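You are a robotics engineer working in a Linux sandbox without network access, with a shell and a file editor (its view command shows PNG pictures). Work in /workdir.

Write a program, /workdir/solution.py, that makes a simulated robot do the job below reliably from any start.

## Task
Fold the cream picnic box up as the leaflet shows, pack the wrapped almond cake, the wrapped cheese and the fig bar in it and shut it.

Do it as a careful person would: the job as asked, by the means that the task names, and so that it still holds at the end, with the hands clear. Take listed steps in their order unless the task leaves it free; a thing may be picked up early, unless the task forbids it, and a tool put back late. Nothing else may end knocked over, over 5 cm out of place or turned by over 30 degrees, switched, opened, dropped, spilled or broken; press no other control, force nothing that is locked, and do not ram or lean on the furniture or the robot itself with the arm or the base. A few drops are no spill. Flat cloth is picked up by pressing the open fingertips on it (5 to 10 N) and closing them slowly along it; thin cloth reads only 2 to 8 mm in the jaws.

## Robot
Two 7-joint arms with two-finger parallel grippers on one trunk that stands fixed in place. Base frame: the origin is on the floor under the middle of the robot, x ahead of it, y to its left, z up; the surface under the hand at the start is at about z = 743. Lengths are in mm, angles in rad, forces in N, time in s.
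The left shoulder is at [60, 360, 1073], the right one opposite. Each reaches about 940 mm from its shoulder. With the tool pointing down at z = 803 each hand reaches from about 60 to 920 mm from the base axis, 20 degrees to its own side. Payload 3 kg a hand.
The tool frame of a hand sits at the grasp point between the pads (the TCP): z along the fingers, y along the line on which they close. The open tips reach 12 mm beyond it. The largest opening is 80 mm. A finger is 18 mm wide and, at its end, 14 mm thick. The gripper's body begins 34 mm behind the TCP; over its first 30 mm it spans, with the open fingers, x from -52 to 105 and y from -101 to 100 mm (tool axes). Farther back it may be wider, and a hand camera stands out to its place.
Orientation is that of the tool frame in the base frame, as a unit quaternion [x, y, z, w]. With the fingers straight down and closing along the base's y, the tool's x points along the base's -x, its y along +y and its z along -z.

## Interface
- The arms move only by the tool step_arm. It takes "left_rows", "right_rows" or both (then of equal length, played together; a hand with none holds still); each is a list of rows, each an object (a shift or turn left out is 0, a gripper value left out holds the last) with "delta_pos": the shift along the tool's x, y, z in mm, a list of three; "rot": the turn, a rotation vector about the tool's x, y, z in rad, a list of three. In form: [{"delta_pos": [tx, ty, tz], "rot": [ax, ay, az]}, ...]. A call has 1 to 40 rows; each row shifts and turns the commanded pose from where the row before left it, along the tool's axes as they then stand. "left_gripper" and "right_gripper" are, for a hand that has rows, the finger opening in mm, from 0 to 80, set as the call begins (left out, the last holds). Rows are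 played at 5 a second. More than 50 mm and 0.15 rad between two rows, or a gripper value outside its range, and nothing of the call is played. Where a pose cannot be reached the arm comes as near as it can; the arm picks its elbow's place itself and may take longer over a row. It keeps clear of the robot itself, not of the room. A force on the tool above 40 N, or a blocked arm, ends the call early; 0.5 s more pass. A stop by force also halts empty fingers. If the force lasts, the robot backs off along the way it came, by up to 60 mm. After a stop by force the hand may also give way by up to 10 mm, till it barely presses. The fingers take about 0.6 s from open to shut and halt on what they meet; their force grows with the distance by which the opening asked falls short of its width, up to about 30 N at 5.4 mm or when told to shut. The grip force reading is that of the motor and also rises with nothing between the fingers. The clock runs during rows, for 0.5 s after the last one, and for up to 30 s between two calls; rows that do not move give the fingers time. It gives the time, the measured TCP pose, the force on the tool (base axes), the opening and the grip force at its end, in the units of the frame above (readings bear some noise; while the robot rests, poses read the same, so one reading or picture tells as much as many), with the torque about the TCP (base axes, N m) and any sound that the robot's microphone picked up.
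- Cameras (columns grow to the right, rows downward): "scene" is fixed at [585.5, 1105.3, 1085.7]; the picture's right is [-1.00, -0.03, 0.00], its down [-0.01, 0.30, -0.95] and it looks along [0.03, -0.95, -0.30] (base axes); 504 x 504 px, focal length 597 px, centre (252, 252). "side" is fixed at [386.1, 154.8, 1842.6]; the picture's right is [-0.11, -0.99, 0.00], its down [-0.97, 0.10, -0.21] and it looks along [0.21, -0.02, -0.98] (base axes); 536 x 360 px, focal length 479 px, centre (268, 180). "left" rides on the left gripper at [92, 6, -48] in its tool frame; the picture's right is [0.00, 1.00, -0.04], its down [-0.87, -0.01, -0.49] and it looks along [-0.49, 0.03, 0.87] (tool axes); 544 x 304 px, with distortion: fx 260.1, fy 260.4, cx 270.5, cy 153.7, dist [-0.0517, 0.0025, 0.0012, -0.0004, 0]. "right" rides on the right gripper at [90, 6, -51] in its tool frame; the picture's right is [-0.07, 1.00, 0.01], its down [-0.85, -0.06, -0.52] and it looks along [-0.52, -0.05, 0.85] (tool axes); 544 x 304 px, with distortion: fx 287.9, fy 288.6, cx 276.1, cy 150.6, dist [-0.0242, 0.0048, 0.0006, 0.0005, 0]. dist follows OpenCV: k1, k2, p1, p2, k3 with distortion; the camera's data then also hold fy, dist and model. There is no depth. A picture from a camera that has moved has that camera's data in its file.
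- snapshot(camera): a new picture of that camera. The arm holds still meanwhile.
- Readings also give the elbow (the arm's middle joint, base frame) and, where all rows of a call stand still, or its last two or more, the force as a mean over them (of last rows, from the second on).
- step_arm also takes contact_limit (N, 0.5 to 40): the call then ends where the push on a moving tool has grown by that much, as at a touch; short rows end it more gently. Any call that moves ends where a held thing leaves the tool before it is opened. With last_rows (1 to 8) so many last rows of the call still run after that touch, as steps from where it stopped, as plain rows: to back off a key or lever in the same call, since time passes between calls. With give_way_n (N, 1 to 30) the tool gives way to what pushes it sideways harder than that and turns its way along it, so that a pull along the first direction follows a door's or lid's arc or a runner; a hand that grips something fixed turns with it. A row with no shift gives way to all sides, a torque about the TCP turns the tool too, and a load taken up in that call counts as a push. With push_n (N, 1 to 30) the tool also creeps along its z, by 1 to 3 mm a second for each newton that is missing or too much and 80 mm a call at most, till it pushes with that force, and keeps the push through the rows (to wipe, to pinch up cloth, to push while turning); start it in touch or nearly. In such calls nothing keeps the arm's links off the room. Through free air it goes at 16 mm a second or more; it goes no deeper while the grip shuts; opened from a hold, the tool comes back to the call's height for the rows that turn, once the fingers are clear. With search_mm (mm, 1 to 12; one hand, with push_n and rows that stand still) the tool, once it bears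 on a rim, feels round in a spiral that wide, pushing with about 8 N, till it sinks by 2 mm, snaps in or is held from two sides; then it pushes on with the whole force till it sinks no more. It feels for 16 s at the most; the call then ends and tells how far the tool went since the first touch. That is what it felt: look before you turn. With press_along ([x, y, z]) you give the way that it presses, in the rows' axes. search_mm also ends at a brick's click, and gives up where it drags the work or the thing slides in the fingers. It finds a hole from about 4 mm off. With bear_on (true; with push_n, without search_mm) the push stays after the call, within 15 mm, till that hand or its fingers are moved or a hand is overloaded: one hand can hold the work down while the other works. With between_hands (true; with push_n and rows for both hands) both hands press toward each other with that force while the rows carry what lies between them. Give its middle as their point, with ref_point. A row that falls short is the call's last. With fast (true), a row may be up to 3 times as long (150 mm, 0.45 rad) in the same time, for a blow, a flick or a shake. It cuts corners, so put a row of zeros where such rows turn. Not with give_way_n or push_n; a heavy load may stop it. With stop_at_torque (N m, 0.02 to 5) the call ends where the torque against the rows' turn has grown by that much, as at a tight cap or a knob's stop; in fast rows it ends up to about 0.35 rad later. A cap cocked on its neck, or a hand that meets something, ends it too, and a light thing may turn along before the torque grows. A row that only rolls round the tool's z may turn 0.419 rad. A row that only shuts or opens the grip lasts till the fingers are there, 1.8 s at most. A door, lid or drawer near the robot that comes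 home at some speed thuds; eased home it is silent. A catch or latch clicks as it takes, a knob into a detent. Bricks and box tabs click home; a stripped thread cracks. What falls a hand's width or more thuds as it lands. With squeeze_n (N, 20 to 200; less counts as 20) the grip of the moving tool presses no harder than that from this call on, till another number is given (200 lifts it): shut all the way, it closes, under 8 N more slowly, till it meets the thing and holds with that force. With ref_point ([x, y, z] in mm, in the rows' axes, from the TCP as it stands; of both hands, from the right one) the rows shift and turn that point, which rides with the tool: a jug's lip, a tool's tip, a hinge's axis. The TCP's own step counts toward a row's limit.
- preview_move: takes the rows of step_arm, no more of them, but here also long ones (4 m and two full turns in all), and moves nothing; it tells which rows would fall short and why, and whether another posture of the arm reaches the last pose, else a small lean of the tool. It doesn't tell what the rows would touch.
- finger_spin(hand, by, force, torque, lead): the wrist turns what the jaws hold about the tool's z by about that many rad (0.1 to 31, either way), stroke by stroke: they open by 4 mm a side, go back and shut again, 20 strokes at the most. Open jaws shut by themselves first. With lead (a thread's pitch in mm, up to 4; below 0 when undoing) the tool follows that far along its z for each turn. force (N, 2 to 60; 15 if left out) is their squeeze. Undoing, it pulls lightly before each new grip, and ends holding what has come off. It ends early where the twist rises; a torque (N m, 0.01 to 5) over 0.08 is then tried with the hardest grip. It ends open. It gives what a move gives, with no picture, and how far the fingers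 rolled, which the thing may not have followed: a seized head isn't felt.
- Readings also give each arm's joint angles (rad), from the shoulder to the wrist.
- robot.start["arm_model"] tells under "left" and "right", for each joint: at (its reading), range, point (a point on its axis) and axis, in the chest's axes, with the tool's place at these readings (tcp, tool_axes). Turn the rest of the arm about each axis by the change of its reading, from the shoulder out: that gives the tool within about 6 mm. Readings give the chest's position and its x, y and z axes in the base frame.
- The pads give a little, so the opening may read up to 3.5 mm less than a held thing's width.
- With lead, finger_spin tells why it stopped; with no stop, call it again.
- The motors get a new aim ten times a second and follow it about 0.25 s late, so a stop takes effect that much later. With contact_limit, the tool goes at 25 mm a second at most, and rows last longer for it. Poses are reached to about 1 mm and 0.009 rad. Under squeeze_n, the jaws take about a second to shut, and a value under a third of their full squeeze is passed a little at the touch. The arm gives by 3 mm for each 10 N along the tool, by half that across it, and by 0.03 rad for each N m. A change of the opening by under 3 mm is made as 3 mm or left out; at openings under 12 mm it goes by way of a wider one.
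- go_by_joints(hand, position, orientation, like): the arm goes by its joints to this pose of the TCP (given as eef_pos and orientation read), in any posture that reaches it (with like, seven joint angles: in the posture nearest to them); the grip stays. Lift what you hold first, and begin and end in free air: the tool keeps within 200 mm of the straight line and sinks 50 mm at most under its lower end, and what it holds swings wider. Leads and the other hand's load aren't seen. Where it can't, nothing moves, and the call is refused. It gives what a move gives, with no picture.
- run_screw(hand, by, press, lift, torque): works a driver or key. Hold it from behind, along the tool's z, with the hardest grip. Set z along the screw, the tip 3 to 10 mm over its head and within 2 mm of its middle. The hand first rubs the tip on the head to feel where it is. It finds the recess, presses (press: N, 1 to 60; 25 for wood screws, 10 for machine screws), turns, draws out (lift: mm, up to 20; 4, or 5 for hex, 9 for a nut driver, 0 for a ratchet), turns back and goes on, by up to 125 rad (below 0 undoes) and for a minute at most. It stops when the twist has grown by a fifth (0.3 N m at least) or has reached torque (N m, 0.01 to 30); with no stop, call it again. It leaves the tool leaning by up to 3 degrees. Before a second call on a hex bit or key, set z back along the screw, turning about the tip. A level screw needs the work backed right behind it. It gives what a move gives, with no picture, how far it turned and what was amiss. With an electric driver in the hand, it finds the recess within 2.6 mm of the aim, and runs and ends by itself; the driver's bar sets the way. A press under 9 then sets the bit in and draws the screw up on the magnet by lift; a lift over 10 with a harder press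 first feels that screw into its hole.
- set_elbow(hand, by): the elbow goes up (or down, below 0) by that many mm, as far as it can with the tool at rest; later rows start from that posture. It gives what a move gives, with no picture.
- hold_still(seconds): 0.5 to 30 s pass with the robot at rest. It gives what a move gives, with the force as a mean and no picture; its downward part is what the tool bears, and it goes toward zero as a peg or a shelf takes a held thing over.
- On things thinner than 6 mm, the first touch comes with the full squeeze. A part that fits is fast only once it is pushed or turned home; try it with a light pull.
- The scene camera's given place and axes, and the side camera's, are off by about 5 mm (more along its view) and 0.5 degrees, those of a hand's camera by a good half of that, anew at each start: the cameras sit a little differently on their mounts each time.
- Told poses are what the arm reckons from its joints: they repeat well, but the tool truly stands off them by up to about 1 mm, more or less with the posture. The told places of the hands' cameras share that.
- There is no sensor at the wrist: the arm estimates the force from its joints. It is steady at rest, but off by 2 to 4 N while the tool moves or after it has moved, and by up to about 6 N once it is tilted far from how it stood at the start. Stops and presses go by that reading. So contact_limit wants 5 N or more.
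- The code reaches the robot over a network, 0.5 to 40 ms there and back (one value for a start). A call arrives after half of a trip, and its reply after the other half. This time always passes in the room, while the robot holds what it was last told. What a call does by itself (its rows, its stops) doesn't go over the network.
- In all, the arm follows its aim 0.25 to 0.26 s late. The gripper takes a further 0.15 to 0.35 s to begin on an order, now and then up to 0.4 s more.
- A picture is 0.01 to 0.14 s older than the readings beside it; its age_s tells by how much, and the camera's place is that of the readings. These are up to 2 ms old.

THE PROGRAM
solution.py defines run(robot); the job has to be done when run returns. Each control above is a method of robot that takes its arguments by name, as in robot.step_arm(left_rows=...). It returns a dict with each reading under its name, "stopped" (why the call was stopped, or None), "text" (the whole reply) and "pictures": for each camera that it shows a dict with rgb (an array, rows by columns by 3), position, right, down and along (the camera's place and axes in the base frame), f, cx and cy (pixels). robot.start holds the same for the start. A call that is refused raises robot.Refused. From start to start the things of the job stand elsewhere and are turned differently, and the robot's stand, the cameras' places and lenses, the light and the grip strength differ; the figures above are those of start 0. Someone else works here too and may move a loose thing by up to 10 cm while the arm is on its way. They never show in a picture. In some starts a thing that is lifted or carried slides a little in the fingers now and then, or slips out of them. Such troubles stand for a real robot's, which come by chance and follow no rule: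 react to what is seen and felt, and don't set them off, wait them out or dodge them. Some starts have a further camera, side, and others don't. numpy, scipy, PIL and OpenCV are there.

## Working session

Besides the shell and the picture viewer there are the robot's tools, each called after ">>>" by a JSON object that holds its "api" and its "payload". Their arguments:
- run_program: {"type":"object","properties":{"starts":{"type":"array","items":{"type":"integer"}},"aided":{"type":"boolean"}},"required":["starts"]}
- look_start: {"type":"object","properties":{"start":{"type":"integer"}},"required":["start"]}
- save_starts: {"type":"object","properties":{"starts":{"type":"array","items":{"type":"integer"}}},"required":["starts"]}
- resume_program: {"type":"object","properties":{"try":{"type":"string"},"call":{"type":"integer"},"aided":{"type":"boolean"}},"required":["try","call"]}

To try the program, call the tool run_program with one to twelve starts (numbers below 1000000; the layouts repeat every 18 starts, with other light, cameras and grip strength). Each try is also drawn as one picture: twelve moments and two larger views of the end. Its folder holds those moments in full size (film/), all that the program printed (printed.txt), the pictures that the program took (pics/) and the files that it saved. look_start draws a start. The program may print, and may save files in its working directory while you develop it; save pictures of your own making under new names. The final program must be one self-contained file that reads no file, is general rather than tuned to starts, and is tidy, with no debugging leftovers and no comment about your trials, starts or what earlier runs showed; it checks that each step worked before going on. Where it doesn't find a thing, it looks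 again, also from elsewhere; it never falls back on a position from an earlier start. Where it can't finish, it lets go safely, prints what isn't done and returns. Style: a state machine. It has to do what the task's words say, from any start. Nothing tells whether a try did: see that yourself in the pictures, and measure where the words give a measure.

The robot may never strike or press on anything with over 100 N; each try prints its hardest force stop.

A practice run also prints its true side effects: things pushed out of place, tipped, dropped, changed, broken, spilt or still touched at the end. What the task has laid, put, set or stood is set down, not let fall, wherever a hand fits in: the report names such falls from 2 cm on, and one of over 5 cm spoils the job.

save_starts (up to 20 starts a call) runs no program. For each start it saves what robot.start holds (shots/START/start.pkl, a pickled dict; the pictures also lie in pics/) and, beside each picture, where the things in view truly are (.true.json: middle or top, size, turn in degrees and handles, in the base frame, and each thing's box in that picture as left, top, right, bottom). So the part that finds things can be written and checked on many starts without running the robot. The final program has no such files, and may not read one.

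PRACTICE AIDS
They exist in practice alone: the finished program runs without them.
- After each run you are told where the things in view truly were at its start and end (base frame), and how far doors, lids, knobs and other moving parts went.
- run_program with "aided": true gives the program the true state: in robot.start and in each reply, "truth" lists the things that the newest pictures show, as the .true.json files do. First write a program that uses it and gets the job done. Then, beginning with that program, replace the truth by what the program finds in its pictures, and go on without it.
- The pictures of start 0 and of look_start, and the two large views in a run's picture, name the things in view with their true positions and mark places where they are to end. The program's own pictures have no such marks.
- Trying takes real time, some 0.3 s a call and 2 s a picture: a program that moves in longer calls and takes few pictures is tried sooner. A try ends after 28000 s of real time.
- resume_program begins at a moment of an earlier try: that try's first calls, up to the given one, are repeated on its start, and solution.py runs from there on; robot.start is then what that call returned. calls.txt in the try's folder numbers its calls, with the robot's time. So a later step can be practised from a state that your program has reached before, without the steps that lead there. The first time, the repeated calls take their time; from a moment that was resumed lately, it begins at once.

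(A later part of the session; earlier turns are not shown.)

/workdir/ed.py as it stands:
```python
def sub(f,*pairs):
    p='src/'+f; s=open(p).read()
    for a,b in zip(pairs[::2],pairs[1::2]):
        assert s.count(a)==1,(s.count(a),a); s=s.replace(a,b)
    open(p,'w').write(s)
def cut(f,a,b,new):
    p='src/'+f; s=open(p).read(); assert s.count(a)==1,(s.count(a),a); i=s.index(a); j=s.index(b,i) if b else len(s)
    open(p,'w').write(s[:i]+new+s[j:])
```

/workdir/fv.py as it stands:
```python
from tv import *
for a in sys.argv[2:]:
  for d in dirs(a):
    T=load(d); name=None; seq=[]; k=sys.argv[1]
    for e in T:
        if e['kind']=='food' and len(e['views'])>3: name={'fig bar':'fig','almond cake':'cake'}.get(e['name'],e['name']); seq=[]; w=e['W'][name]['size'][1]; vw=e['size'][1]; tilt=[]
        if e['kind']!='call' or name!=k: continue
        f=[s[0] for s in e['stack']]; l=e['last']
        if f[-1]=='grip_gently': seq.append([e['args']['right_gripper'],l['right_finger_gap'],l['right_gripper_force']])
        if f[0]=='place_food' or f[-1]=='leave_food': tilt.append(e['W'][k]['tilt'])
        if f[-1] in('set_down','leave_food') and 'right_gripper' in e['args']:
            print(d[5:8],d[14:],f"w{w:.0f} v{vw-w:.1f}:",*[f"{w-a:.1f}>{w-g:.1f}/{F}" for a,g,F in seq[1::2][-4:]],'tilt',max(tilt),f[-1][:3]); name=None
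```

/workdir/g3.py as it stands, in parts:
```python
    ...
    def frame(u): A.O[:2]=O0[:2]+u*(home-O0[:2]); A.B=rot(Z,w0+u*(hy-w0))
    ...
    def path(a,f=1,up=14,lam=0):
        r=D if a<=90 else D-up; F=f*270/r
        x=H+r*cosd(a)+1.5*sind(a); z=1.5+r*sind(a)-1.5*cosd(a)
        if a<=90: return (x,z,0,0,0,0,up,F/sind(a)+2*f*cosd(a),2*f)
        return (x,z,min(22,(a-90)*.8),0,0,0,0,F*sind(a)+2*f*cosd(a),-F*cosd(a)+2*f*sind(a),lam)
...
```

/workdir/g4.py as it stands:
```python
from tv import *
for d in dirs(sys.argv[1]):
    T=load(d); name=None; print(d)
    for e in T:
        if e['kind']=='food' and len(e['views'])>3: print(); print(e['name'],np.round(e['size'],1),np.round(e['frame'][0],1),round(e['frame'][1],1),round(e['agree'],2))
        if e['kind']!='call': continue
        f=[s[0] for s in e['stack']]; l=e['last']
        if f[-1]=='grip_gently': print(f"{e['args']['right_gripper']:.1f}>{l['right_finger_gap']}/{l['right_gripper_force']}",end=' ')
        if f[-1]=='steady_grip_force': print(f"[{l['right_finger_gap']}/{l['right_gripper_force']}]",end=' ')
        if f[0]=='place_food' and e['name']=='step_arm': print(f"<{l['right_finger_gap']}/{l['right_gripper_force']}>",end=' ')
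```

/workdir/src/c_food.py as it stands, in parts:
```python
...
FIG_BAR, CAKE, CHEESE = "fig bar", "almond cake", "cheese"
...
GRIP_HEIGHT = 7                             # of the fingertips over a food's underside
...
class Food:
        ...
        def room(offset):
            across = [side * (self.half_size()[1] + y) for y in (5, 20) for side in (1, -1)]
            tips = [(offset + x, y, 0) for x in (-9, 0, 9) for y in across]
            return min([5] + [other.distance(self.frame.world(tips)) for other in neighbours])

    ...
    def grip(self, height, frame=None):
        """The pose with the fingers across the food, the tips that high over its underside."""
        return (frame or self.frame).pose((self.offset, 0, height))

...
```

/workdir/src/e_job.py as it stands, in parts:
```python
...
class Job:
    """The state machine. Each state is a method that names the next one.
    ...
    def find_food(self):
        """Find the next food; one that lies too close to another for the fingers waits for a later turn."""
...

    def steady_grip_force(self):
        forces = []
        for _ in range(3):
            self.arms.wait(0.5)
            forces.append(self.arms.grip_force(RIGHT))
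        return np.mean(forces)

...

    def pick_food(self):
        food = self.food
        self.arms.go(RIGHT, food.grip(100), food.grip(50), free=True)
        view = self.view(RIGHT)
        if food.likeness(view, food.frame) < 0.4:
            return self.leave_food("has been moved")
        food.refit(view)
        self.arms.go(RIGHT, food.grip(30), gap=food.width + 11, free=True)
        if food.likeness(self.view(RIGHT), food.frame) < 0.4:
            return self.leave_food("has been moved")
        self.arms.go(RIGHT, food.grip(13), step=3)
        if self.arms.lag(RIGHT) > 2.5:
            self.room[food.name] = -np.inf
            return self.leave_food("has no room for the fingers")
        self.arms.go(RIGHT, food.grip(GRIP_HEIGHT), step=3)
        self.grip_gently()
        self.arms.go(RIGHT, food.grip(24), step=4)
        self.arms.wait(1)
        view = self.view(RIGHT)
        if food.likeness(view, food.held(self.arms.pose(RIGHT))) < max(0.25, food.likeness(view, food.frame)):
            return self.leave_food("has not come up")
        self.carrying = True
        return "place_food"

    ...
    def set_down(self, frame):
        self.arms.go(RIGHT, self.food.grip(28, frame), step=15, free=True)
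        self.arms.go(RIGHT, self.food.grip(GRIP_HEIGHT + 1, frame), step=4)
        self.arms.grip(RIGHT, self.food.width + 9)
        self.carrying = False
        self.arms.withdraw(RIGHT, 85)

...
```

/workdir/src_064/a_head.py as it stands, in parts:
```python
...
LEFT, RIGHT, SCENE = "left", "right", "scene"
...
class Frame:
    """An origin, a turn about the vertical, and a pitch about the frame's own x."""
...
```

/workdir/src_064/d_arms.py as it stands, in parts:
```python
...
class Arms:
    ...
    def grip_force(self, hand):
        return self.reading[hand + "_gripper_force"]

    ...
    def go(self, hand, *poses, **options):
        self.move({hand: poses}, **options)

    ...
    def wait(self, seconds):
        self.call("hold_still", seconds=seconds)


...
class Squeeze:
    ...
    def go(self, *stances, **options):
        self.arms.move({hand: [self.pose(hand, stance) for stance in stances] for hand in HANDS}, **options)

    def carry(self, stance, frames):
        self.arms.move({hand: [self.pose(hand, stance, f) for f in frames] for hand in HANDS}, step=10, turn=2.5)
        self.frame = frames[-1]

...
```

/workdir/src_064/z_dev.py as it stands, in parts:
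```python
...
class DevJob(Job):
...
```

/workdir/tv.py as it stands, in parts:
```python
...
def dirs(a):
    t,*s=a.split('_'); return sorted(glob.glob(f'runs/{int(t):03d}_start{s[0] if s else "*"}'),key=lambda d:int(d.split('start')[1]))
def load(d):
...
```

```bash
cd /workdir && cat > g5.py <<'EOF'
from tv import *
for a in sys.argv[1:]:
  for d in dirs(a):
    T=load(d); name=None
    for e in T:
        if e['kind']=='food' and len(e['views'])>3: name=e['name'][:4]; seq=[]; vw=e['size'][1]
        if e['kind']!='call' or not name: continue
        f=[s[0] for s in e['stack']]; l=e['last']
        if f[-1]=='grip_gently': seq.append([e['args']['right_gripper'],l['right_finger_gap'],l['right_gripper_force']])
        if f[-1]=='steady_grip_force': seq[-1].append(l['right_gripper_force'])
        if f[-1] in('set_down','leave_food') and 'right_gripper' in e['args']:
            s=seq[1::2]
            ch=[f"{x[0]:.2f}>{x[1]}" for p,x in zip(s,s[1:]) if abs(p[1]-x[1])>0.5]
            print(d[5:8],d[14:],name,f"v{vw:.1f}",*ch[-3:],'|',*[f"{x[0]:.2f}>{x[1]}/{x[2]}"+(f"[{np.mean(x[3:]):.1f}]" if x[3:] else '') for x in s[-3:]],f[-1][:3]); name=None
EOF
python3 g5.py 65 64
```

```text
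065 3006 almo v53.1 55.36>55.0 54.36>54.0 53.36>53.3 | 53.76>54.0/0.0 53.56>54.0/0.1 53.36>53.3/1.9[1.4] set
065 3006 chee v40.9 44.19>43.7 42.99>42.6 42.19>41.8 | 41.59>41.8/0.2 41.39>41.8/0.1 41.19>41.6/3.4[3.1] set
065 3006 fig  v32.7 34.98>34.4 33.98>33.6 32.98>33.0 | 33.38>33.6/0.0 33.18>33.6/0.1 32.98>33.0/1.6[1.4] set
065 3007 almo v47.3 47.56>47.5 47.36>48.2 46.96>45.2 | 47.36>48.2/0.1 47.16>48.2/0.1 46.96>45.2/1.3[1.6] set
065 3007 chee v44.1 47.42>46.9 46.42>45.9 45.42>45.2 | 45.22>45.5/0.3 45.02>45.5/0.2 44.82>45.2/2.3[2.6] set
065 3007 fig  v30.2 33.46>33.0 32.46>32.0 31.46>31.4 | 31.06>31.4/0.0 30.86>31.4/0.0 30.66>31.0/1.9[2.4] set
065 3008 almo v49.8 49.32>49.6 49.12>47.6 48.92>48.8 | 49.32>49.6/1.1[0.8] 49.12>47.6/1.3[0.9] 48.92>48.8/0.6 set
065 3008 chee v43.3 46.36>46.0 45.36>44.8 44.36>44.0 | 43.76>44.0/0.0 43.56>44.0/0.1 43.36>43.6/1.9[1.8] set
065 3008 fig  v33.4 36.09>35.6 35.09>34.8 34.09>34.0 | 34.49>34.8/0.1 34.29>34.8/0.1 34.09>34.0/1.2[1.2] set
065 3012 almo v46.6 46.73>46.4 46.33>47.6 46.13>44.4 | 46.53>46.8/0.0 46.33>47.6/0.0 46.13>44.4/1.2[1.4] set
065 3012 chee v40.3 43.99>43.6 42.99>42.4 41.99>41.6 | 41.39>41.6/0.0 41.19>41.6/0.0 40.99>41.2/2.7[2.7] set
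065 3012 fig  v30.1 29.00>28.8 28.00>28.0 27.40>27.2 | 27.80>28.0/0.6 27.60>28.0/0.2 27.40>27.2/1.4[1.6] set
065 3013 almo v47.7 50.37>49.9 49.37>49.0 48.57>48.3 | 48.97>49.0/0.0 48.77>49.0/0.0 48.57>48.3/1.4[1.4] set
065 3013 chee v39.4 43.13>42.8 41.93>41.6 41.13>40.7 | 40.33>40.7/0.0 40.13>40.7/0.1 39.93>40.2/1.8[2.3] set
065 3013 fig  v29.8 31.30>31.1 30.50>30.4 30.30>31.1 | 30.70>31.1/0.0 30.50>30.4/0.9 30.30>31.1/1.7[2.0] set
065 3015 almo v48.0 49.47>49.0 48.47>48.3 47.67>47.6 | 48.07>48.3/0.2 47.87>48.3/0.0 47.67>47.6/1.7[2.9] set
065 3015 chee v41.7 44.22>43.9 43.22>43.0 42.22>42.3 | 42.62>43.0/0.0 42.42>43.0/0.1 42.22>42.3/2.6[1.9] set
065 3015 fig  v33.1 32.82>32.4 31.82>31.5 31.02>31.1 | 31.42>31.7/0.1 31.22>31.7/0.0 31.02>31.1/1.2[1.5] set
065 3017 almo v48.6 51.31>51.2 50.51>50.2 49.51>49.5 | 49.91>50.2/0.0 49.71>50.2/0.0 49.51>49.5/1.3[1.9] set
065 3017 chee v41.5 45.00>44.6 44.00>43.6 43.00>42.6 | 42.60>42.6/0.0 42.40>42.6/0.0 42.20>42.6/2.9[2.7] set
065 3017 fig  v33.0 36.47>36.0 35.47>35.0 | 34.87>35.0/0.0 34.67>35.0/0.1 34.47>34.6/2.1[1.9] set
065 3023 chee v40.2 43.33>42.9 42.33>42.0 41.33>40.9 | 40.73>41.1/0.0 40.53>41.1/0.1 40.33>40.7/2.9[2.9] set
065 3023 almo v53.0 56.09>55.9 55.29>54.8 54.09>53.9 | 53.69>53.9/0.0 53.49>53.9/0.1 53.29>53.5/2.1[3.4] set
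065 3023 fig  v33.1 33.24>33.0 32.24>31.9 31.44>31.0 | 30.84>31.0/0.0 30.64>31.0/0.0 30.44>30.6/1.6[1.7] set
064 188 almo v46.8 49.29>48.9 48.49>48.1 47.29>47.2 | 47.29>47.2/0.5 47.09>47.5/0.8 46.89>47.2/2.8[2.5] set
064 188 chee v37.9 41.39>40.9 40.39>39.9 39.39>39.1 | 38.99>39.1/0.3 38.79>39.1/0.1 38.59>38.9/2.7[2.6] set
064 188 fig  v32.2 34.31>33.8 33.31>33.0 32.71>32.8 | 33.11>33.2/0.7 32.91>33.4/0.2 32.71>32.8/1.5[1.6] set
064 201 almo v49.9 50.77>50.4 49.57>48.0 49.37>49.2 | 49.77>49.7/0.4 49.57>48.0/1.1[1.1] 49.37>49.2/1.1[1.5] set
064 201 chee v40.7 44.42>43.9 43.42>43.0 42.42>42.2 | 42.22>42.2/0.3 42.02>42.2/0.5 41.82>42.0/3.1[2.8] set
064 201 fig  v31.3 34.39>34.1 33.39>33.1 32.39>32.4 | 32.39>32.4/0.9 32.19>32.4/1.2[1.0] 31.99>31.9/1.9[1.6] set
064 202 almo v48.4 52.49>52.3 51.49>51.1 50.49>49.9 | 49.89>49.9/0.0 49.69>49.9/0.0 49.49>49.9/1.7[1.7] set
064 202 chee v39.8 43.14>42.9 42.34>41.7 41.34>41.0 | 40.94>41.3/0.0 40.74>41.3/0.0 40.54>41.0/2.1[2.2] set
064 202 fig  v31.6 33.30>33.1 32.50>32.4 32.10>31.2 | 32.50>32.4/0.6 32.30>32.4/0.5 32.10>31.2/4.3[3.6] set
064 203 almo v48.8 50.49>49.9 49.29>49.2 48.89>48.9 | 49.29>49.2/0.7 49.09>49.6/1.5[1.1] 48.89>48.9/1.2[1.3] set
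064 203 chee v38.4 41.30>40.9 40.30>39.9 39.30>39.1 | 39.10>39.1/0.6 38.90>39.1/0.0 38.70>39.0/2.3[3.1] set
064 203 fig  v31.9 35.40>34.9 34.40>34.0 33.40>33.0 | 32.80>33.0/0.1 32.60>33.0/0.1 32.40>32.5/1.7[2.1] set
064 214 almo v48.4 52.33>52.0 51.33>51.0 50.33>50.0 | 49.73>50.0/0.0 49.53>50.0/0.0 49.33>49.5/1.6[1.6] set
064 214 chee v42.7 45.96>45.8 45.16>44.8 43.96>43.8 | 43.56>43.8/0.0 43.36>43.8/0.0 43.16>43.5/1.9[2.1] set
064 214 fig  v28.9 32.03>31.5 31.03>30.5 30.03>29.8 | 29.63>29.8/0.0 29.43>30.0/0.0 29.23>29.8/1.8[2.5] set
064 215 almo v52.8 | lea
064 215 chee v40.0 43.28>43.0 42.48>42.0 41.28>41.0 | 40.88>41.0/0.1 40.68>41.0/0.0 40.48>41.0/2.1[2.2] set
064 215 almo v52.8 52.93>51.2 52.53>52.5 52.33>51.2 | 52.73>51.2/1.0 52.53>52.5/1.0 52.33>51.2/2.2[1.8] set
064 215 fig  v32.5 36.44>36.0 35.44>35.0 34.44>34.2 | 34.04>34.2/0.0 33.84>34.2/0.1 33.64>33.7/1.5[1.5] set
```

```bash
cd /workdir && python3 g4.py 65_3012 | tail -1; echo; python3 g4.py 65_3015 | tail -1; echo; python3 g4.py 65_3013 | tail -1| cut -c 500-; echo; python3 fv.py fig 61 62 63 64
```

```text
39.1>38.0/0.1 34.6>35.2/0.1 38.9>39.2/0.1 34.4>34.0/0.1 38.7>39.2/0.0 34.2>34.0/0.1 38.5>38.0/0.1 34.0>34.0/0.1 38.3>38.0/0.0 33.8>34.0/0.1 38.1>38.0/0.0 33.6>34.0/0.0 37.9>38.0/0.0 33.4>32.8/0.0 37.7>38.0/0.1 33.2>32.8/0.1 37.5>38.0/0.1 33.0>32.8/0.0 37.3>36.8/0.1 32.8>32.8/0.0 37.1>36.8/0.0 32.6>32.8/0.1 36.9>36.8/0.0 32.4>32.0/0.0 36.7>36.8/0.1 32.2>32.0/0.1 36.5>36.0/0.0 32.0>32.0/0.1 36.3>36.0/0.0 31.8>32.0/0.1 36.1>36.0/0.1 31.6>32.0/0.0 35.9>36.0/0.0 31.4>31.2/0.0 35.7>36.0/0.0 31.2>31.2/0.0 35.5>36.0/0.0 31.0>31.2/0.1 35.3>35.2/0.1 30.8>31.2/0.1 35.1>35.2/0.0 30.6>31.2/0.0 34.9>35.2/0.0 30.4>30.4/1.4 [30.4/1.0] [30.4/1.1] [30.4/1.2] 34.7>34.4/0.0 30.2>30.4/0.1 34.5>34.4/0.1 30.0>29.6/0.2 34.3>34.4/0.0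 29.8>29.6/0.1 34.1>33.6/0.0 29.6>29.6/0.0 33.9>33.6/0.0 29.4>29.6/0.1 33.7>33.6/0.0 29.2>29.6/0.1 33.5>33.6/0.0 29.0>28.8/0.2 33.3>33.6/0.0 28.8>28.8/0.0 33.1>33.6/0.0 28.6>28.8/0.1 32.9>32.8/0.0 28.4>28.8/0.0 32.7>32.8/0.0 28.2>28.8/0.1 32.5>32.8/0.0 28.0>28.0/0.8 32.3>32.0/0.0 27.8>28.0/0.6 32.1>32.0/0.0 27.6>28.0/0.2 31.9>32.0/0.1 27.4>27.2/1.4 [27.2/1.9] [27.2/1.4] [27.2/1.6] <27.2/0.7> <27.2/1.5> <27.2/1.6> <39.2/0.1> <39.2/0.1> 
42.1>40.9/0.0 37.6>38.0/0.0 41.9>42.1/0.1 37.4>37.0/0.0 41.7>42.1/0.0 37.2>37.0/0.1 41.5>42.1/0.0 37.0>37.0/0.1 41.3>40.9/0.1 36.8>37.0/0.1 41.1>40.9/0.0 36.6>37.0/0.0 40.9>40.9/0.0 36.4>36.1/0.1 40.7>40.9/0.0 36.2>36.1/0.0 40.5>40.0/0.0 36.0>36.1/0.1 40.3>40.0/0.1 35.8>36.1/0.1 40.1>40.0/0.0 35.6>36.1/0.0 39.9>40.0/0.1 35.4>35.0/0.1 39.7>40.0/0.1 35.2>35.0/0.1 39.5>40.0/0.1 35.0>35.0/0.0 39.3>39.1/0.1 34.8>35.0/0.0 39.1>39.1/0.1 34.6>35.0/0.1 38.9>39.1/0.0 34.4>34.3/0.7 38.7>39.1/0.2 34.2>34.3/0.6 38.5>38.4/0.0 34.0>29.2/19.2 [34.5/0.0] [34.5/0.0] [34.5/0.1] 38.3>38.4/0.1 33.8>33.4/0.1 38.1>38.4/0.0 33.6>33.4/0.0 37.9>38.4/0.1 33.4>33.4/0.0 37.7>37.5/0.1 33.2>33.4/0.0 37.5>37.5/0.1 33.0>33.4/0.1 37.3>37.5/0.1 32.8>32.4/0.1 37.1>37.5/0.2 32.6>32.4/0.0 36.9>36.3/0.0 32.4>32.4/0.0 36.7>36.3/0.1 32.2>32.4/0.0 36.5>36.3/0.1 32.0>32.4/0.1 36.3>36.3/0.1 31.8>31.5/0.9 36.1>35.6/0.0 31.6>31.7/0.7 35.9>35.6/0.0 31.4>31.7/0.1 35.7>35.6/0.1 31.2>31.7/0.0 35.5>35.6/0.0 31.0>31.1/1.2 [31.1/1.6] [31.1/1.5] [31.1/1.4] <31.1/0.9> <31.1/0.6> <31.1/1.0> <42.1/0.1> <42.1/0.0> 
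/0.1 35.2>35.0/0.1 30.7>31.1/0.0 35.0>35.0/0.1 30.5>30.4/0.9 34.8>34.5/0.0 30.3>31.1/1.7 [31.1/1.8] [31.1/2.0] [31.1/2.2] <31.1/2.1> <31.1/1.7> <31.1/1.8> <38.9/0.0> <38.9/0.2> 

061 181 w31 v-0.8: -0.3>-0.1/0.4 -0.1>-0.4/0.1 0.1>-0.4/0.5 0.3>0.2/1.1 tilt 0 set
061 182 w35 v-1.5: -0.0>0.0/0.0 0.2>0.0/0.0 0.4>0.0/0.2 0.6>0.8/1.2 tilt 0 set
061 190 w31 v-1.8: -0.1>0.0/0.0 0.1>0.0/0.0 0.3>0.0/0.0 0.5>0.3/2.1 tilt 0 set
061 192 w30 v-0.7: -0.4>-0.4/0.1 -0.2>-0.4/0.3 0.0>-0.4/0.0 0.2>0.2/1.4 tilt 0 set
061 193 w33 v-1.6: -0.1>0.0/0.1 0.1>0.0/0.1 0.3>0.0/0.2 0.5>0.5/1.3 tilt 0 set
061 194 w34 v-1.5: -0.2>-0.2/0.2 -0.0>-0.2/0.1 0.2>-0.2/0.2 0.4>0.4/1.2 tilt 1 set
061 195 w32 v-1.4: -0.1>-0.1/0.0 0.1>-0.1/0.0 0.3>-0.1/0.2 0.5>0.4/1.9 tilt 0 setTraceback (most recent call last):
  File "/workdir/fv.py", line 4, in <module>
    T=load(d); name=None; seq=[]; k=sys.argv[1]
  File "/workdir/tv.py", line 10, in load
    T=pickle.load(open(d+'/trace.pkl','rb')); W={}; last={}
                  ~~~~^^^^^^^^^^^^^^^^^^^^^
FileNotFoundError: [Errno 2] No such file or directory: 'runs/062_start195/trace.pkl'
```

>>> {"api": "save_starts", "payload": {"starts": [3012,3015,3023,3013]}}

```text
shots/3012: start.pkl, pics/000_scene.true.json, pics/000_right.true.json, pics/000_left.true.json, pics/000_side.true.json
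shots/3015: start.pkl, pics/000_scene.true.json, pics/000_right.true.json, pics/000_left.true.json, pics/000_side.true.json
shots/3023: start.pkl, pics/000_scene.true.json, pics/000_right.true.json, pics/000_left.true.json, pics/000_side.true.json
shots/3013: start.pkl, pics/000_scene.true.json, pics/000_right.true.json, pics/000_left.true.json, pics/000_side.true.json
```

```bash
cd /workdir && cat tv.py mk.py; python3 - <<'EOF'
import json
for s in (3012,3015,3023,3013):
    j=json.load(open(f'/workdir/shots/{s}/pics/000_scene.true.json'))
    for t in (j if isinstance(j,list) else j.get('things',j)):
        if 'fig' in str(t.get('name')): print(s,t)
EOF
```

```text
"""tv.py try[_start] [from to | state]: trace viewer"""
import sys,glob,pickle,numpy as np,cv2,re
from scipy.spatial.transform import Rotation as Rot
SHORT={'left side':'L','right side':'R','left front ear':'LF','right front ear':'RF','left back ear':'LB','right back ear':'RB','front wall':'F','wall top':'T','inner wall':'I','back wall':'B','lid':'Lid','left lid wing':'LW','right lid wing':'RW','lid flap':'Fl'}
MINE=dict(zip(['near side','far side','near front ear','far front ear','near back ear','far back ear','front','top','inner','back','lid','near wing','far wing','flap'],SHORT.values()))
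FOOD={'wrapped almond cake':'cake','wrapped cheese':'cheese','fig bar':'fig'}
def dirs(a):
    t,*s=a.split('_'); return sorted(glob.glob(f'runs/{int(t):03d}_start{s[0] if s else "*"}'),key=lambda d:int(d.split('start')[1]))
def load(d):
    T=pickle.load(open(d+'/trace.pkl','rb')); W={}; last={}
    for e in T:
        if e['kind']=='call':
            last={**last,**e['last']}; e['last']=last; t={x['name'].replace('cream picnic box ',''):x for x in last.get('truth') or []}; W=dict(W)
            for k,v in SHORT.items():
                if k in t: W[v]=t[k]['now']
            for k,v in FOOD.items():
                if k in t: W[v]=t[k]
            if 'cream picnic box' in t:
                b=t['cream picnic box']; M={'left side':(-96.5,0),'right side':(96.5,0),'front wall':(0,-101.6),'back wall':(0,101.5)}
                m=np.array([(0,0)]+[v for k,v in M.items() if k in t])@[1,1j]; w=np.array([b['centre'][:2]]+[t[k]['pivot'][:2] for k in M if k in t])@[1,1j]; y=b['yaw']
                if len(m)>2: y+=np.clip((np.degrees(np.angle(np.sum((w-w.mean())*np.conj(m-m.mean()))))-y+180)%360-180,-.5,.5)
                o=w.mean()-np.exp(1j*np.radians(y))*m.mean(); W['box']=np.array([o.real,o.imag,b['centre'][2]-1.6,y]); W['tilt']=b['tilt']
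        e['W']=W
    return T
f0=lambda v:','.join(f'{x:.0f}' for x in v).replace('-0,','0,'); f1=lambda v:','.join(f'{x:.1f}' for x in v)
def events(e):
    o=[]
    for ln in e['last']['text'].split('\n'):
        if ln.startswith('heard'): o.append(ln)
        if 'out of reach' in ln: o.append('SHORT '+ln[0]+' '+re.sub(r' \(1 is at the shoulder\)','',ln[ln.index('(')+1:])[:70])
    if e['last'].get('stopped'): o.append('STOP '+e['last']['stopped'][11:90].split(';')[0].split('(the')[0])
    return o
def brief(d):
    T=load(d); o=[d[5:]]; peak=0
    for e in T:
        W=e['W']
        if e['kind']=='state':
            if peak>30: o.append(f'F{peak:.0f}')
            peak=0; o.append(f"|{e['state']}@{e['n']}")
        elif e['kind']=='call':
            o+=[f"[{e['n']} {x}]" for x in events(e) if not('held thing' in x and e['stack'][0][0]=='pick_food')]; peak=max(peak,*[np.linalg.norm(e['last'].get(h+'_ft_force',0)) for h in ('left','right')])
        elif e['kind']=='print': o.append('<<'+e['text']+'>>')
        elif e['kind']=='text' and '-q' not in sys.argv: o.append(e['text'])
        elif e['kind']=='moved' and '-q' not in sys.argv: o.append(f"m{e['here']*100:.0f}/{e['best']*100:.0f}")
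        elif e['kind']=='food' and len(e['views'])<4 and '-q' not in sys.argv: o.append(f"a{e['agree']*100:.0f}")
        elif e['kind']=='food' and len(e['views'])>3 and '-q' not in sys.argv:
            if "cake" not in W: o.append(f"a{e[chr(97)+chr(103)+chr(114)+chr(101)*2]*100:.0f}"); continue
            t=W[{'fig bar':'fig','almond cake':'cake'}.get(e['name'],e['name'])]; c=e['frame'][0]-t['centre']+(0,0,t['size'][2]/2)
            o.append(f"({e['name'][:3]} {f0(c)} {(e['frame'][1]-t['yaw']+90)%180-90:.0f}d s{f1(e['size']-t['size'])} a{e['agree']*100:.0f})")
        elif e['kind']=='sight' and 'box' not in W and '-q' not in sys.argv: o.append(f"(a{e['agree']*100:.0f}"+''.join(f" {MINE[k]}{e['folds'][k]:.0f}" for k in e['loose'])+')')
        elif e['kind']=='sight' and 'box' in W and len(e['views'])>1 and '-q' not in sys.argv:
            err=np.r_[e['box'][0],e['box'][1]]-W['box']
            o.append(f"({f0(err[:3])+f',{err[3]:.1f}'} a{e['agree']*100:.0f}"+''.join(f" {MINE[k]}{e['folds'][k]:.0f}/{W.get(MINE[k],np.nan):.0f}" for k in e['loose'] if k in MINE)+')')
    o.append('END '+' '.join(f"{k}={W[k]:.0f}" for k in SHORT.values() if k in W and abs(W[k])>1))
    if 'box' in W:
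        B=Rot.from_euler('z',W['box'][3],degrees=True).as_matrix()
        o+=[f"{k}({f0((W[k]['centre']-W['box'][:3])@B)})" for k in FOOD.values() if k in W]
    print(*o)
def full(d,sel):
    T=load(d); shown={}; st=None
    for e in T:
        if e['kind']=='state': st=e['state']
        on=st in sel or (sel[0].isdigit() and int(sel[0])<=e['n']<=int(sel[1]))
        if e['kind']=='print' and on: print('<<',e['text'])
        if e['kind']!='call' or e['name']=='snapshot' or 'box' not in e: continue
        W=e['W']; B=Rot.from_euler('z',e['box'][1],degrees=True).as_matrix(); l=e['last']; o=[e['n'],f"{e['stack'][-1][0][:6]}:{e['stack'][-1][1]}"]
        for h in ('left','right'):
            F=np.array(l[h+'_ft_force'])@B
            if h+'_rows' in e['args'] or np.linalg.norm(F)>7:
                p=(np.array(l[h+'_eef_pos'])+Rot.from_quat(l[h+'_orientation']).apply((0,0,12))-e['box'][0])@B
                o.append(f"{h[0].upper()}({f0(p[:2])},{p[2]:.1f})F({f0(F)})"+(f"g{e['args'][h+'_gripper']:.1f}>{l[h+'_finger_gap']}/{l[h+'_gripper_force']}" if h+'_gripper' in e['args'] else ''))
        now={k:f"{W[k]:.0f}".replace('-0','0') for k in SHORT.values() if k in W}
        if 'box' in W: now['box']=f0(W['box'])+f"/{W['tilt']}"
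        for k in FOOD.values():
            if k in W: now[k]=f0(W[k]['centre'])+f"/{W[k]['yaw']:.0f}/{W[k]['tilt']}"
        o+=[f'{k}={v}' for k,v in now.items() if v!=shown.get(k,'0')]; shown=now
        if on: print(*o,*events(e))
if __name__=='__main__':
    A=[a for a in sys.argv[1:] if a[0]!='-']
    for d in dirs(A[0]): full(d,A[1:]) if A[1:] else brief(d)
"""mk.py [final] [@try[_start]:state[:k]] [stop=a,b] [as=state] [+extra.py]"""
import sys,glob,pickle,base64
A=sys.argv[1:]; src=''.join(open(f).read() for f in sorted(glob.glob('src/[a-y]_*.py')))
if 'final' not in A:
    res=None; stop=(); force=None; extra=''
    for a in A:
        if a[0]=='@':
            t,st,*k=a[1:].split(':'); t,*s=t.split('_'); d=glob.glob(f'runs/{int(t):03d}_start{s[0] if s else "*"}')[0]
            e=[e for e in pickle.load(open(d+'/trace.pkl','rb')) if e['kind']=='state' and e['state']==st][int(k[0]) if k else 0]
            res=base64.b64encode(e['memory']).decode(); print(d,'call',e['n'])
        if a.startswith('stop='): stop=tuple(a[5:].split(','))
        if a.startswith('as='): force=a[3:]
        if a[0]=='+': extra+=open(a[1:]).read()
    src+=open('src/z_dev.py').read()+f'RESUME={res!r}\nSTOP_AT={stop!r}\nFORCE_STATE={force!r}\n'+extra
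compile(src,'solution.py','exec'); open('solution.py','w').write(src); print(len(src.splitlines()),'lines')
3012 {'name': 'fig bar', 'centre': [725.0, -266.0, 764.0], 'size': [96.0, 31.0, 18.0], 'yaw': 125.0, 'tilt': 0, 'foot_top_z': [755.0, 774.0], 'box': [224, 166, 250, 186]}
3015 {'name': 'fig bar', 'centre': [568.0, -217.0, 758.0], 'size': [108.0, 35.0, 16.0], 'yaw': -17.0, 'tilt': 0, 'foot_top_z': [750.0, 766.0], 'box': [328, 226, 367, 245]}
3023 {'name': 'fig bar', 'centre': [628.0, -272.0, 764.0], 'size': [107.0, 34.0, 17.0], 'yaw': 82.0, 'tilt': 0, 'foot_top_z': [755.0, 772.0], 'box': [280, 193, 319, 213]}
3013 {'name': 'fig bar', 'centre': [773.0, -204.0, 761.0], 'size': [97.0, 31.0, 17.0], 'yaw': 40.0, 'tilt': 0, 'foot_top_z': [752.0, 769.0], 'box': [415, 329, 437, 367]}
```

```bash
cd /workdir && cat > g6.py <<'EOF'
from tv import *
import os
for a in sys.argv[2:]:
  for d in dirs(a):
    if not os.path.exists(d+'/trace.pkl'): continue
    T=load(d); name=None; k=sys.argv[1]
    for e in T:
        if e['kind']=='food' and len(e['views'])>3:
            name={'fig bar':'fig','almond cake':'cake'}.get(e['name'],e['name']); seq=[]; carry=[]; vw=e['size'][1]; w=e['W'][name]['size'][1] if name in e['W'] else None
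        if e['kind']!='call' or name!=k: continue
        f=[s[0] for s in e['stack']]; l=e['last']
        if f[-1]=='grip_gently' and 'right_gripper' in e['args']: seq.append([e['args']['right_gripper'],l['right_finger_gap'],l['right_gripper_force']])
        elif f[-1]=='steady_grip_force': seq[-1].append(l['right_gripper_force'])
        elif f[-1] in('set_down','leave_food') and 'right_gripper' in e['args']:
            s=seq[1::2]; i=next((i for i,x in enumerate(s) if x[2]>.35),len(s)-1); s=s[i:]; 
            s=[x for j,x in enumerate(s) if j<5 or x[2]>.35]
            print(d[5:8],d[14:],f"w{w}v{vw:.1f}",*[f"{x[0]:.1f}>{x[1]}/{x[2]}"+(f"[{np.mean(x[3:]):.1f}]" if x[3:] else '') for x in s],'c',*carry[1:],f[-1][:3],e['W'].get(name,{}).get('size',[0,''])[1]); name=None
        elif seq and e['name']!='snapshot': carry.append(l['right_gripper_force'])
EOF
python3 g6.py fig 61 63 64 65
```

```text
061 181 w31.0v30.2 31.3>31.1/0.4 31.1>31.4/0.1 30.9>31.4/0.5 30.7>30.8/1.1[1.8] c 2.2 2.1 1.9 set 31.0
061 182 w35.0v33.5 34.4>34.2/1.2[2.0] c 2.0 2.1 1.8 set 35.0
061 190 w31.0v29.2 30.5>30.7/2.1[1.3] c 0.9 1.5 2.2 set 31.0
061 192 w30.0v29.3 30.6>30.2/0.7 30.4>30.4/0.1 30.2>30.4/0.3 30.0>30.4/0.0 29.8>29.8/1.4[1.6] c 1.5 2.2 2.1 set 30.0
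061 193 w33.0v31.4 32.5>32.5/1.3[1.8] c 1.9 1.4 1.0 set 33.0
061 194 w34.0v32.5 34.4>34.2/0.7 34.2>34.2/0.2 34.0>34.2/0.1 33.8>34.2/0.2 33.6>33.6/1.2[1.1] c 0.6 0.8 1.1 set 34.0
061 195 w32.0v30.6 32.5>32.1/0.4 32.3>32.1/0.2 32.1>32.1/0.0 31.9>32.1/0.0 31.7>32.1/0.2 31.5>31.6/1.9[1.9] c 1.9 2.3 2.1 set 32.0
063 180 w34.0v32.8 33.3>33.5/1.7[2.1] c 1.7 2.1 1.7 1.1 1.9 1.8 set 34.0
063 188 w33.0v32.2 36.1>35.9/0.4 35.9>35.9/0.4 35.7>35.9/0.5 35.5>35.9/0.0 35.3>35.1/0.3 32.7>33.2/0.4 32.1>31.9/0.5 31.7>32.1/0.5 31.3>31.1/0.7 28.9>29.4/0.6 28.5>28.3/0.6 c 0.1 0.0 lea 33.0
063 188 w33.0v32.3 36.8>37.8/4.6[4.3] c 0.0 0.0 lea 33.0
063 188 w33.0v32.1 36.6>37.8/4.4[3.9] c 0.1 0.1 lea 33.0
063 190 w31.0v29.4 30.3>30.4/1.1[2.1] c 0.9 1.6 1.5 1.6 1.0 1.8 set 31.0
063 194 w34.0v32.4 34.3>34.2/0.7 34.1>34.2/0.0 33.9>34.2/0.0 33.7>34.2/0.0 33.5>33.6/2.1[2.3] c 2.5 1.9 2.5 2.7 2.4 2.4 set 34.0
063 195 w32.0v30.6 31.5>31.5/1.4[1.1] 31.3>31.6/0.0 31.1>30.7/0.0 30.9>30.7/0.0 30.7>30.7/0.1 30.1>30.0/1.2[0.8] 29.9>30.1/0.4 29.7>28.7/4.6[4.5] c 4.8 4.5 4.9 4.2 5.2 4.7 set 32.0
063 199 w31.0v30.5 31.4>31.2/0.8 31.2>31.2/0.5 31.0>31.5/0.1 30.8>30.8/2.4[1.5] c 3.4 1.9 2.8 2.3 2.5 2.2 set 31.0
063 210 w30.0v29.4 31.5>31.0/0.4 31.3>31.0/0.1 31.1>31.0/0.0 30.9>31.0/0.0 30.7>31.0/0.1 30.5>30.2/1.0 29.9>29.9/1.7[1.7] c 1.0 1.3 1.4 1.6 2.0 1.8 set 30.0
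063 211 w33.0v31.8 32.5>32.4/1.6[1.4] c 1.5 1.0 1.7 1.3 1.5 1.2 set 33.0
064 188 w33.0v32.2 33.3>33.0/0.5 33.1>33.2/0.7 32.9>33.4/0.2 32.7>32.8/1.5[1.6] c 1.3 0.5 1.7 1.7 1.2 1.4 set 33.0
064 201 w33.0v31.3 32.4>32.4/0.9 32.2>32.4/1.2[1.0] 32.0>31.9/1.9[1.6] c 1.4 1.4 2.1 1.5 1.2 2.0 set 33.0
064 202 w33.0v31.6 32.5>32.4/0.6 32.3>32.4/0.5 32.1>31.2/4.3[3.6] c 3.8 3.9 3.7 3.7 3.8 3.7 set 33.0
064 203 w33.0v31.9 32.4>32.5/1.7[2.1] c 2.2 2.5 2.1 2.7 2.0 2.2 set 33.0
064 214 w30.0v28.9 30.0>29.8/1.0 29.8>29.8/0.1 29.6>29.8/0.0 29.4>30.0/0.0 29.2>29.8/1.8[2.5] c 1.8 2.0 2.3 2.4 2.5 1.9 set 30.0
064 215 w34.0v32.5 34.2>34.2/0.6 34.0>34.2/0.0 33.8>34.2/0.1 33.6>33.7/1.5[1.5] c 2.2 2.6 1.5 2.4 2.8 1.6 set 34.0
065 3006 wNonev32.7 33.0>33.0/1.6[1.4] c 1.4 1.8 2.4 1.7 1.4 1.5 set 
065 3007 wNonev30.2 31.5>31.4/0.8 31.3>31.4/0.2 31.1>31.4/0.0 30.9>31.4/0.0 30.7>31.0/1.9[2.4] c 1.7 2.8 2.0 2.0 2.5 1.9 set 
065 3008 wNonev33.4 34.1>34.0/1.2[1.2] c 1.1 1.0 1.0 1.2 0.7 1.5 set 
065 3012 wNonev30.1 30.4>30.4/1.4[1.1] 30.2>30.4/0.1 30.0>29.6/0.2 29.8>29.6/0.1 29.6>29.6/0.0 28.0>28.0/0.8 27.8>28.0/0.6 27.4>27.2/1.4[1.6] c 1.4 1.2 0.7 1.5 1.5 1.6 set 
065 3013 wNonev29.8 30.5>30.4/0.9 30.3>31.1/1.7[2.0] c 1.7 1.4 2.1 2.3 1.7 1.8 set 
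065 3015 wNonev33.1 34.4>34.3/0.7 34.2>34.3/0.6 34.0>29.2/19.2[0.0] 33.8>33.4/0.1 33.6>33.4/0.0 31.8>31.5/0.9 31.6>31.7/0.7 31.0>31.1/1.2[1.5] c 1.8 0.9 0.9 1.7 0.6 1.0 set 
065 3017 wNonev33.0 34.5>34.6/2.1[1.9] c 1.9 2.1 1.3 2.3 2.4 1.1 set 
065 3023 wNonev33.1 34.0>34.1/0.5 33.8>34.1/0.0 33.6>33.4/1.9[1.2] 33.4>33.9/1.3[0.5] 33.2>33.0/0.0 31.4>31.0/0.6 30.4>30.6/1.6[1.7] c 1.5 2.1 1.3 1.8 1.6 1.8 set 
```

```bash
cd /workdir && cp -r src src_065 && cat > /tmp/p.py <<'EOF'
import sys; sys.path.insert(0,'/workdir')
from ed import *
cut('e_job.py','    def steady_grip_force(self):','    def pick_food(self):','''    def jaws_press(self):
        """Whether the grip force, which reads noisily, is enough to lift a food; each attempt asks for more."""
        forces = [self.arms.grip_force(RIGHT)]
        while len(forces) < 5 and np.mean(forces) > 0.25:
            self.arms.wait(0.5)
            forces.append(self.arms.grip_force(RIGHT))
        return np.mean(forces) > 0.2 + 0.3 * self.attempt

    def grip_gently(self):
        """Close in tiny steps till the jaws just press, also with the food lifted: a millimetre more would crush it.

        The jaws make no small moves, so they open again before each step. The cake is too soft to be felt for sure,
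        so they close on it only as far as its width allows."""
        deepest = 0.7 + 0.3 * self.attempt if self.food.name == CAKE else 4
        for gap in self.food.width - np.arange(-4.5, deepest, 0.2):
            self.arms.go(RIGHT, self.food.grip(GRIP_HEIGHT), step=3)
            self.arms.grip(RIGHT, gap + 4.5)
            self.arms.grip(RIGHT, gap)
            if self.jaws_press():
                self.arms.go(RIGHT, self.food.grip(GRIP_HEIGHT + 4), step=3)
                if self.jaws_press():
                    break

''')
sub('e_job.py','''        self.arms.go(RIGHT, food.grip(GRIP_HEIGHT), step=3)
        self.grip_gently()''','''        self.grip_gently()''')
EOF
cat ed.py; python3 /tmp/p.py; grep -n "def pick_food" -B3 -A3 src/e_job.py
cat > x3.py <<'EOF'

def _loop(self):
    rng=np.random.default_rng(1)
    for name in [FIG_BAR]*8+[CAKE]*5+[CHEESE]*2:
        self.to_pack=[name]; self.room={}; self.attempt=1
        if Job.find_food(self)!='pick_food': continue
        if self.room[name]<2: continue
        self.food.width+=rng.uniform(-.5,0.1)
        if Job.pick_food(self)!='place_food': continue
        self.place_food()
    return 'done'
def place_food(self):
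    food=self.food; rng=np.random.default_rng(self.spy.n)
    self.arms.go(RIGHT,food.grip(45),step=20)
    far=Frame(food.frame.origin+(-150,0,0),food.frame.yaw+40)
    self.arms.go(RIGHT,food.grip(45,far),step=20,turn=6)
    self.arms.go(RIGHT,food.grip(45),step=20,turn=6)
    self.arms.wait(2)
    self.set_down(Frame(food.frame.origin,food.frame.yaw+rng.uniform(-2,2)))
DevJob.check_tray=_loop; DevJob.place_food=place_food
EOF
python3 mk.py +x3.py
```

```text
def sub(f,*pairs):
    p='src/'+f; s=open(p).read()
    for a,b in zip(pairs[::2],pairs[1::2]):
        assert s.count(a)==1,(s.count(a),a); s=s.replace(a,b)
    open(p,'w').write(s)
def cut(f,a,b,new):
    p='src/'+f; s=open(p).read(); assert s.count(a)==1,(s.count(a),a); i=s.index(a); j=s.index(b,i) if b else len(s)
    open(p,'w').write(s[:i]+new+s[j:])
586-                if self.jaws_press():
587-                    break
588-
589:    def pick_food(self):
590-        food = self.food
591-        self.arms.go(RIGHT, food.grip(100), food.grip(50), free=True)
592-        view = self.view(RIGHT)
1559 lines
```

```bash
cd /workdir && python3 - <<'EOF'
from ed import *
sub('e_job.py','''            self.arms.go(RIGHT, self.food.grip(GRIP_HEIGHT), step=3)
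            self.arms.grip(RIGHT, gap + 4.5)
''','''            self.arms.go(RIGHT, self.food.grip(GRIP_HEIGHT), step=3, gap=gap + 4.5)
''')
EOF
python3 mk.py +x3.py
cat > g6.py <<'EOF'
from tv import *
import os
for a in sys.argv[2:]:
  for d in dirs(a):
    if not os.path.exists(d+'/trace.pkl'): continue
    T=load(d); name=None; k=sys.argv[1]; print(d[5:])
    for e in T:
        if e['kind']=='food' and len(e['views'])>3:
            name={'fig bar':'fig','almond cake':'cake'}.get(e['name'],e['name']); seq=[]; carry=[]; vw=e['size'][1]; w=e['W'][name]['size'][1] if name in e['W'] else 0; tilt=[0]; rel=[0,0]
        if e['kind']!='call' or name!=k: continue
        f=[s[0] for s in e['stack']]; l=e['last']; F=l['right_gripper_force']
        if f[-1]=='grip_gently' and 'right_gripper' in e['args']: seq.append([e['args']['right_gripper'],l['right_finger_gap'],[F]])
        elif f[-1]=='grip_gently': seq[-1].append([F])
        elif f[-1]=='jaws_press': seq[-1][-1].append(F)
        elif f[-1] in('set_down','leave_food') and 'right_gripper' in e['args']:
            s=seq[1::2]; s=[x for x in s if x[2][0]>.35 or x is s[-1]]
            print(f" w{w:.0f}v{vw:.1f}",*[f"{x[0]:.1f}>{x[1]}/"+'^'.join(f"{np.mean(y):.1f}" for y in x[2:]) for x in s],f"c{np.mean(carry[-4:] or 0):.1f}",f"t{max(tilt)} s{np.ptp(rel[2:] or 0):.0f}",'' if f[-1]=='set_down' else 'LEFT'); name=None
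        elif seq and e['name']!='snapshot':
            carry.append(F)
            if name in e['W']: tilt.append(e['W'][name]['tilt']); rel.append(e['W'][name]['centre'][2]-l['right_eef_pos'][2])
EOF
```

```text
1558 lines
```

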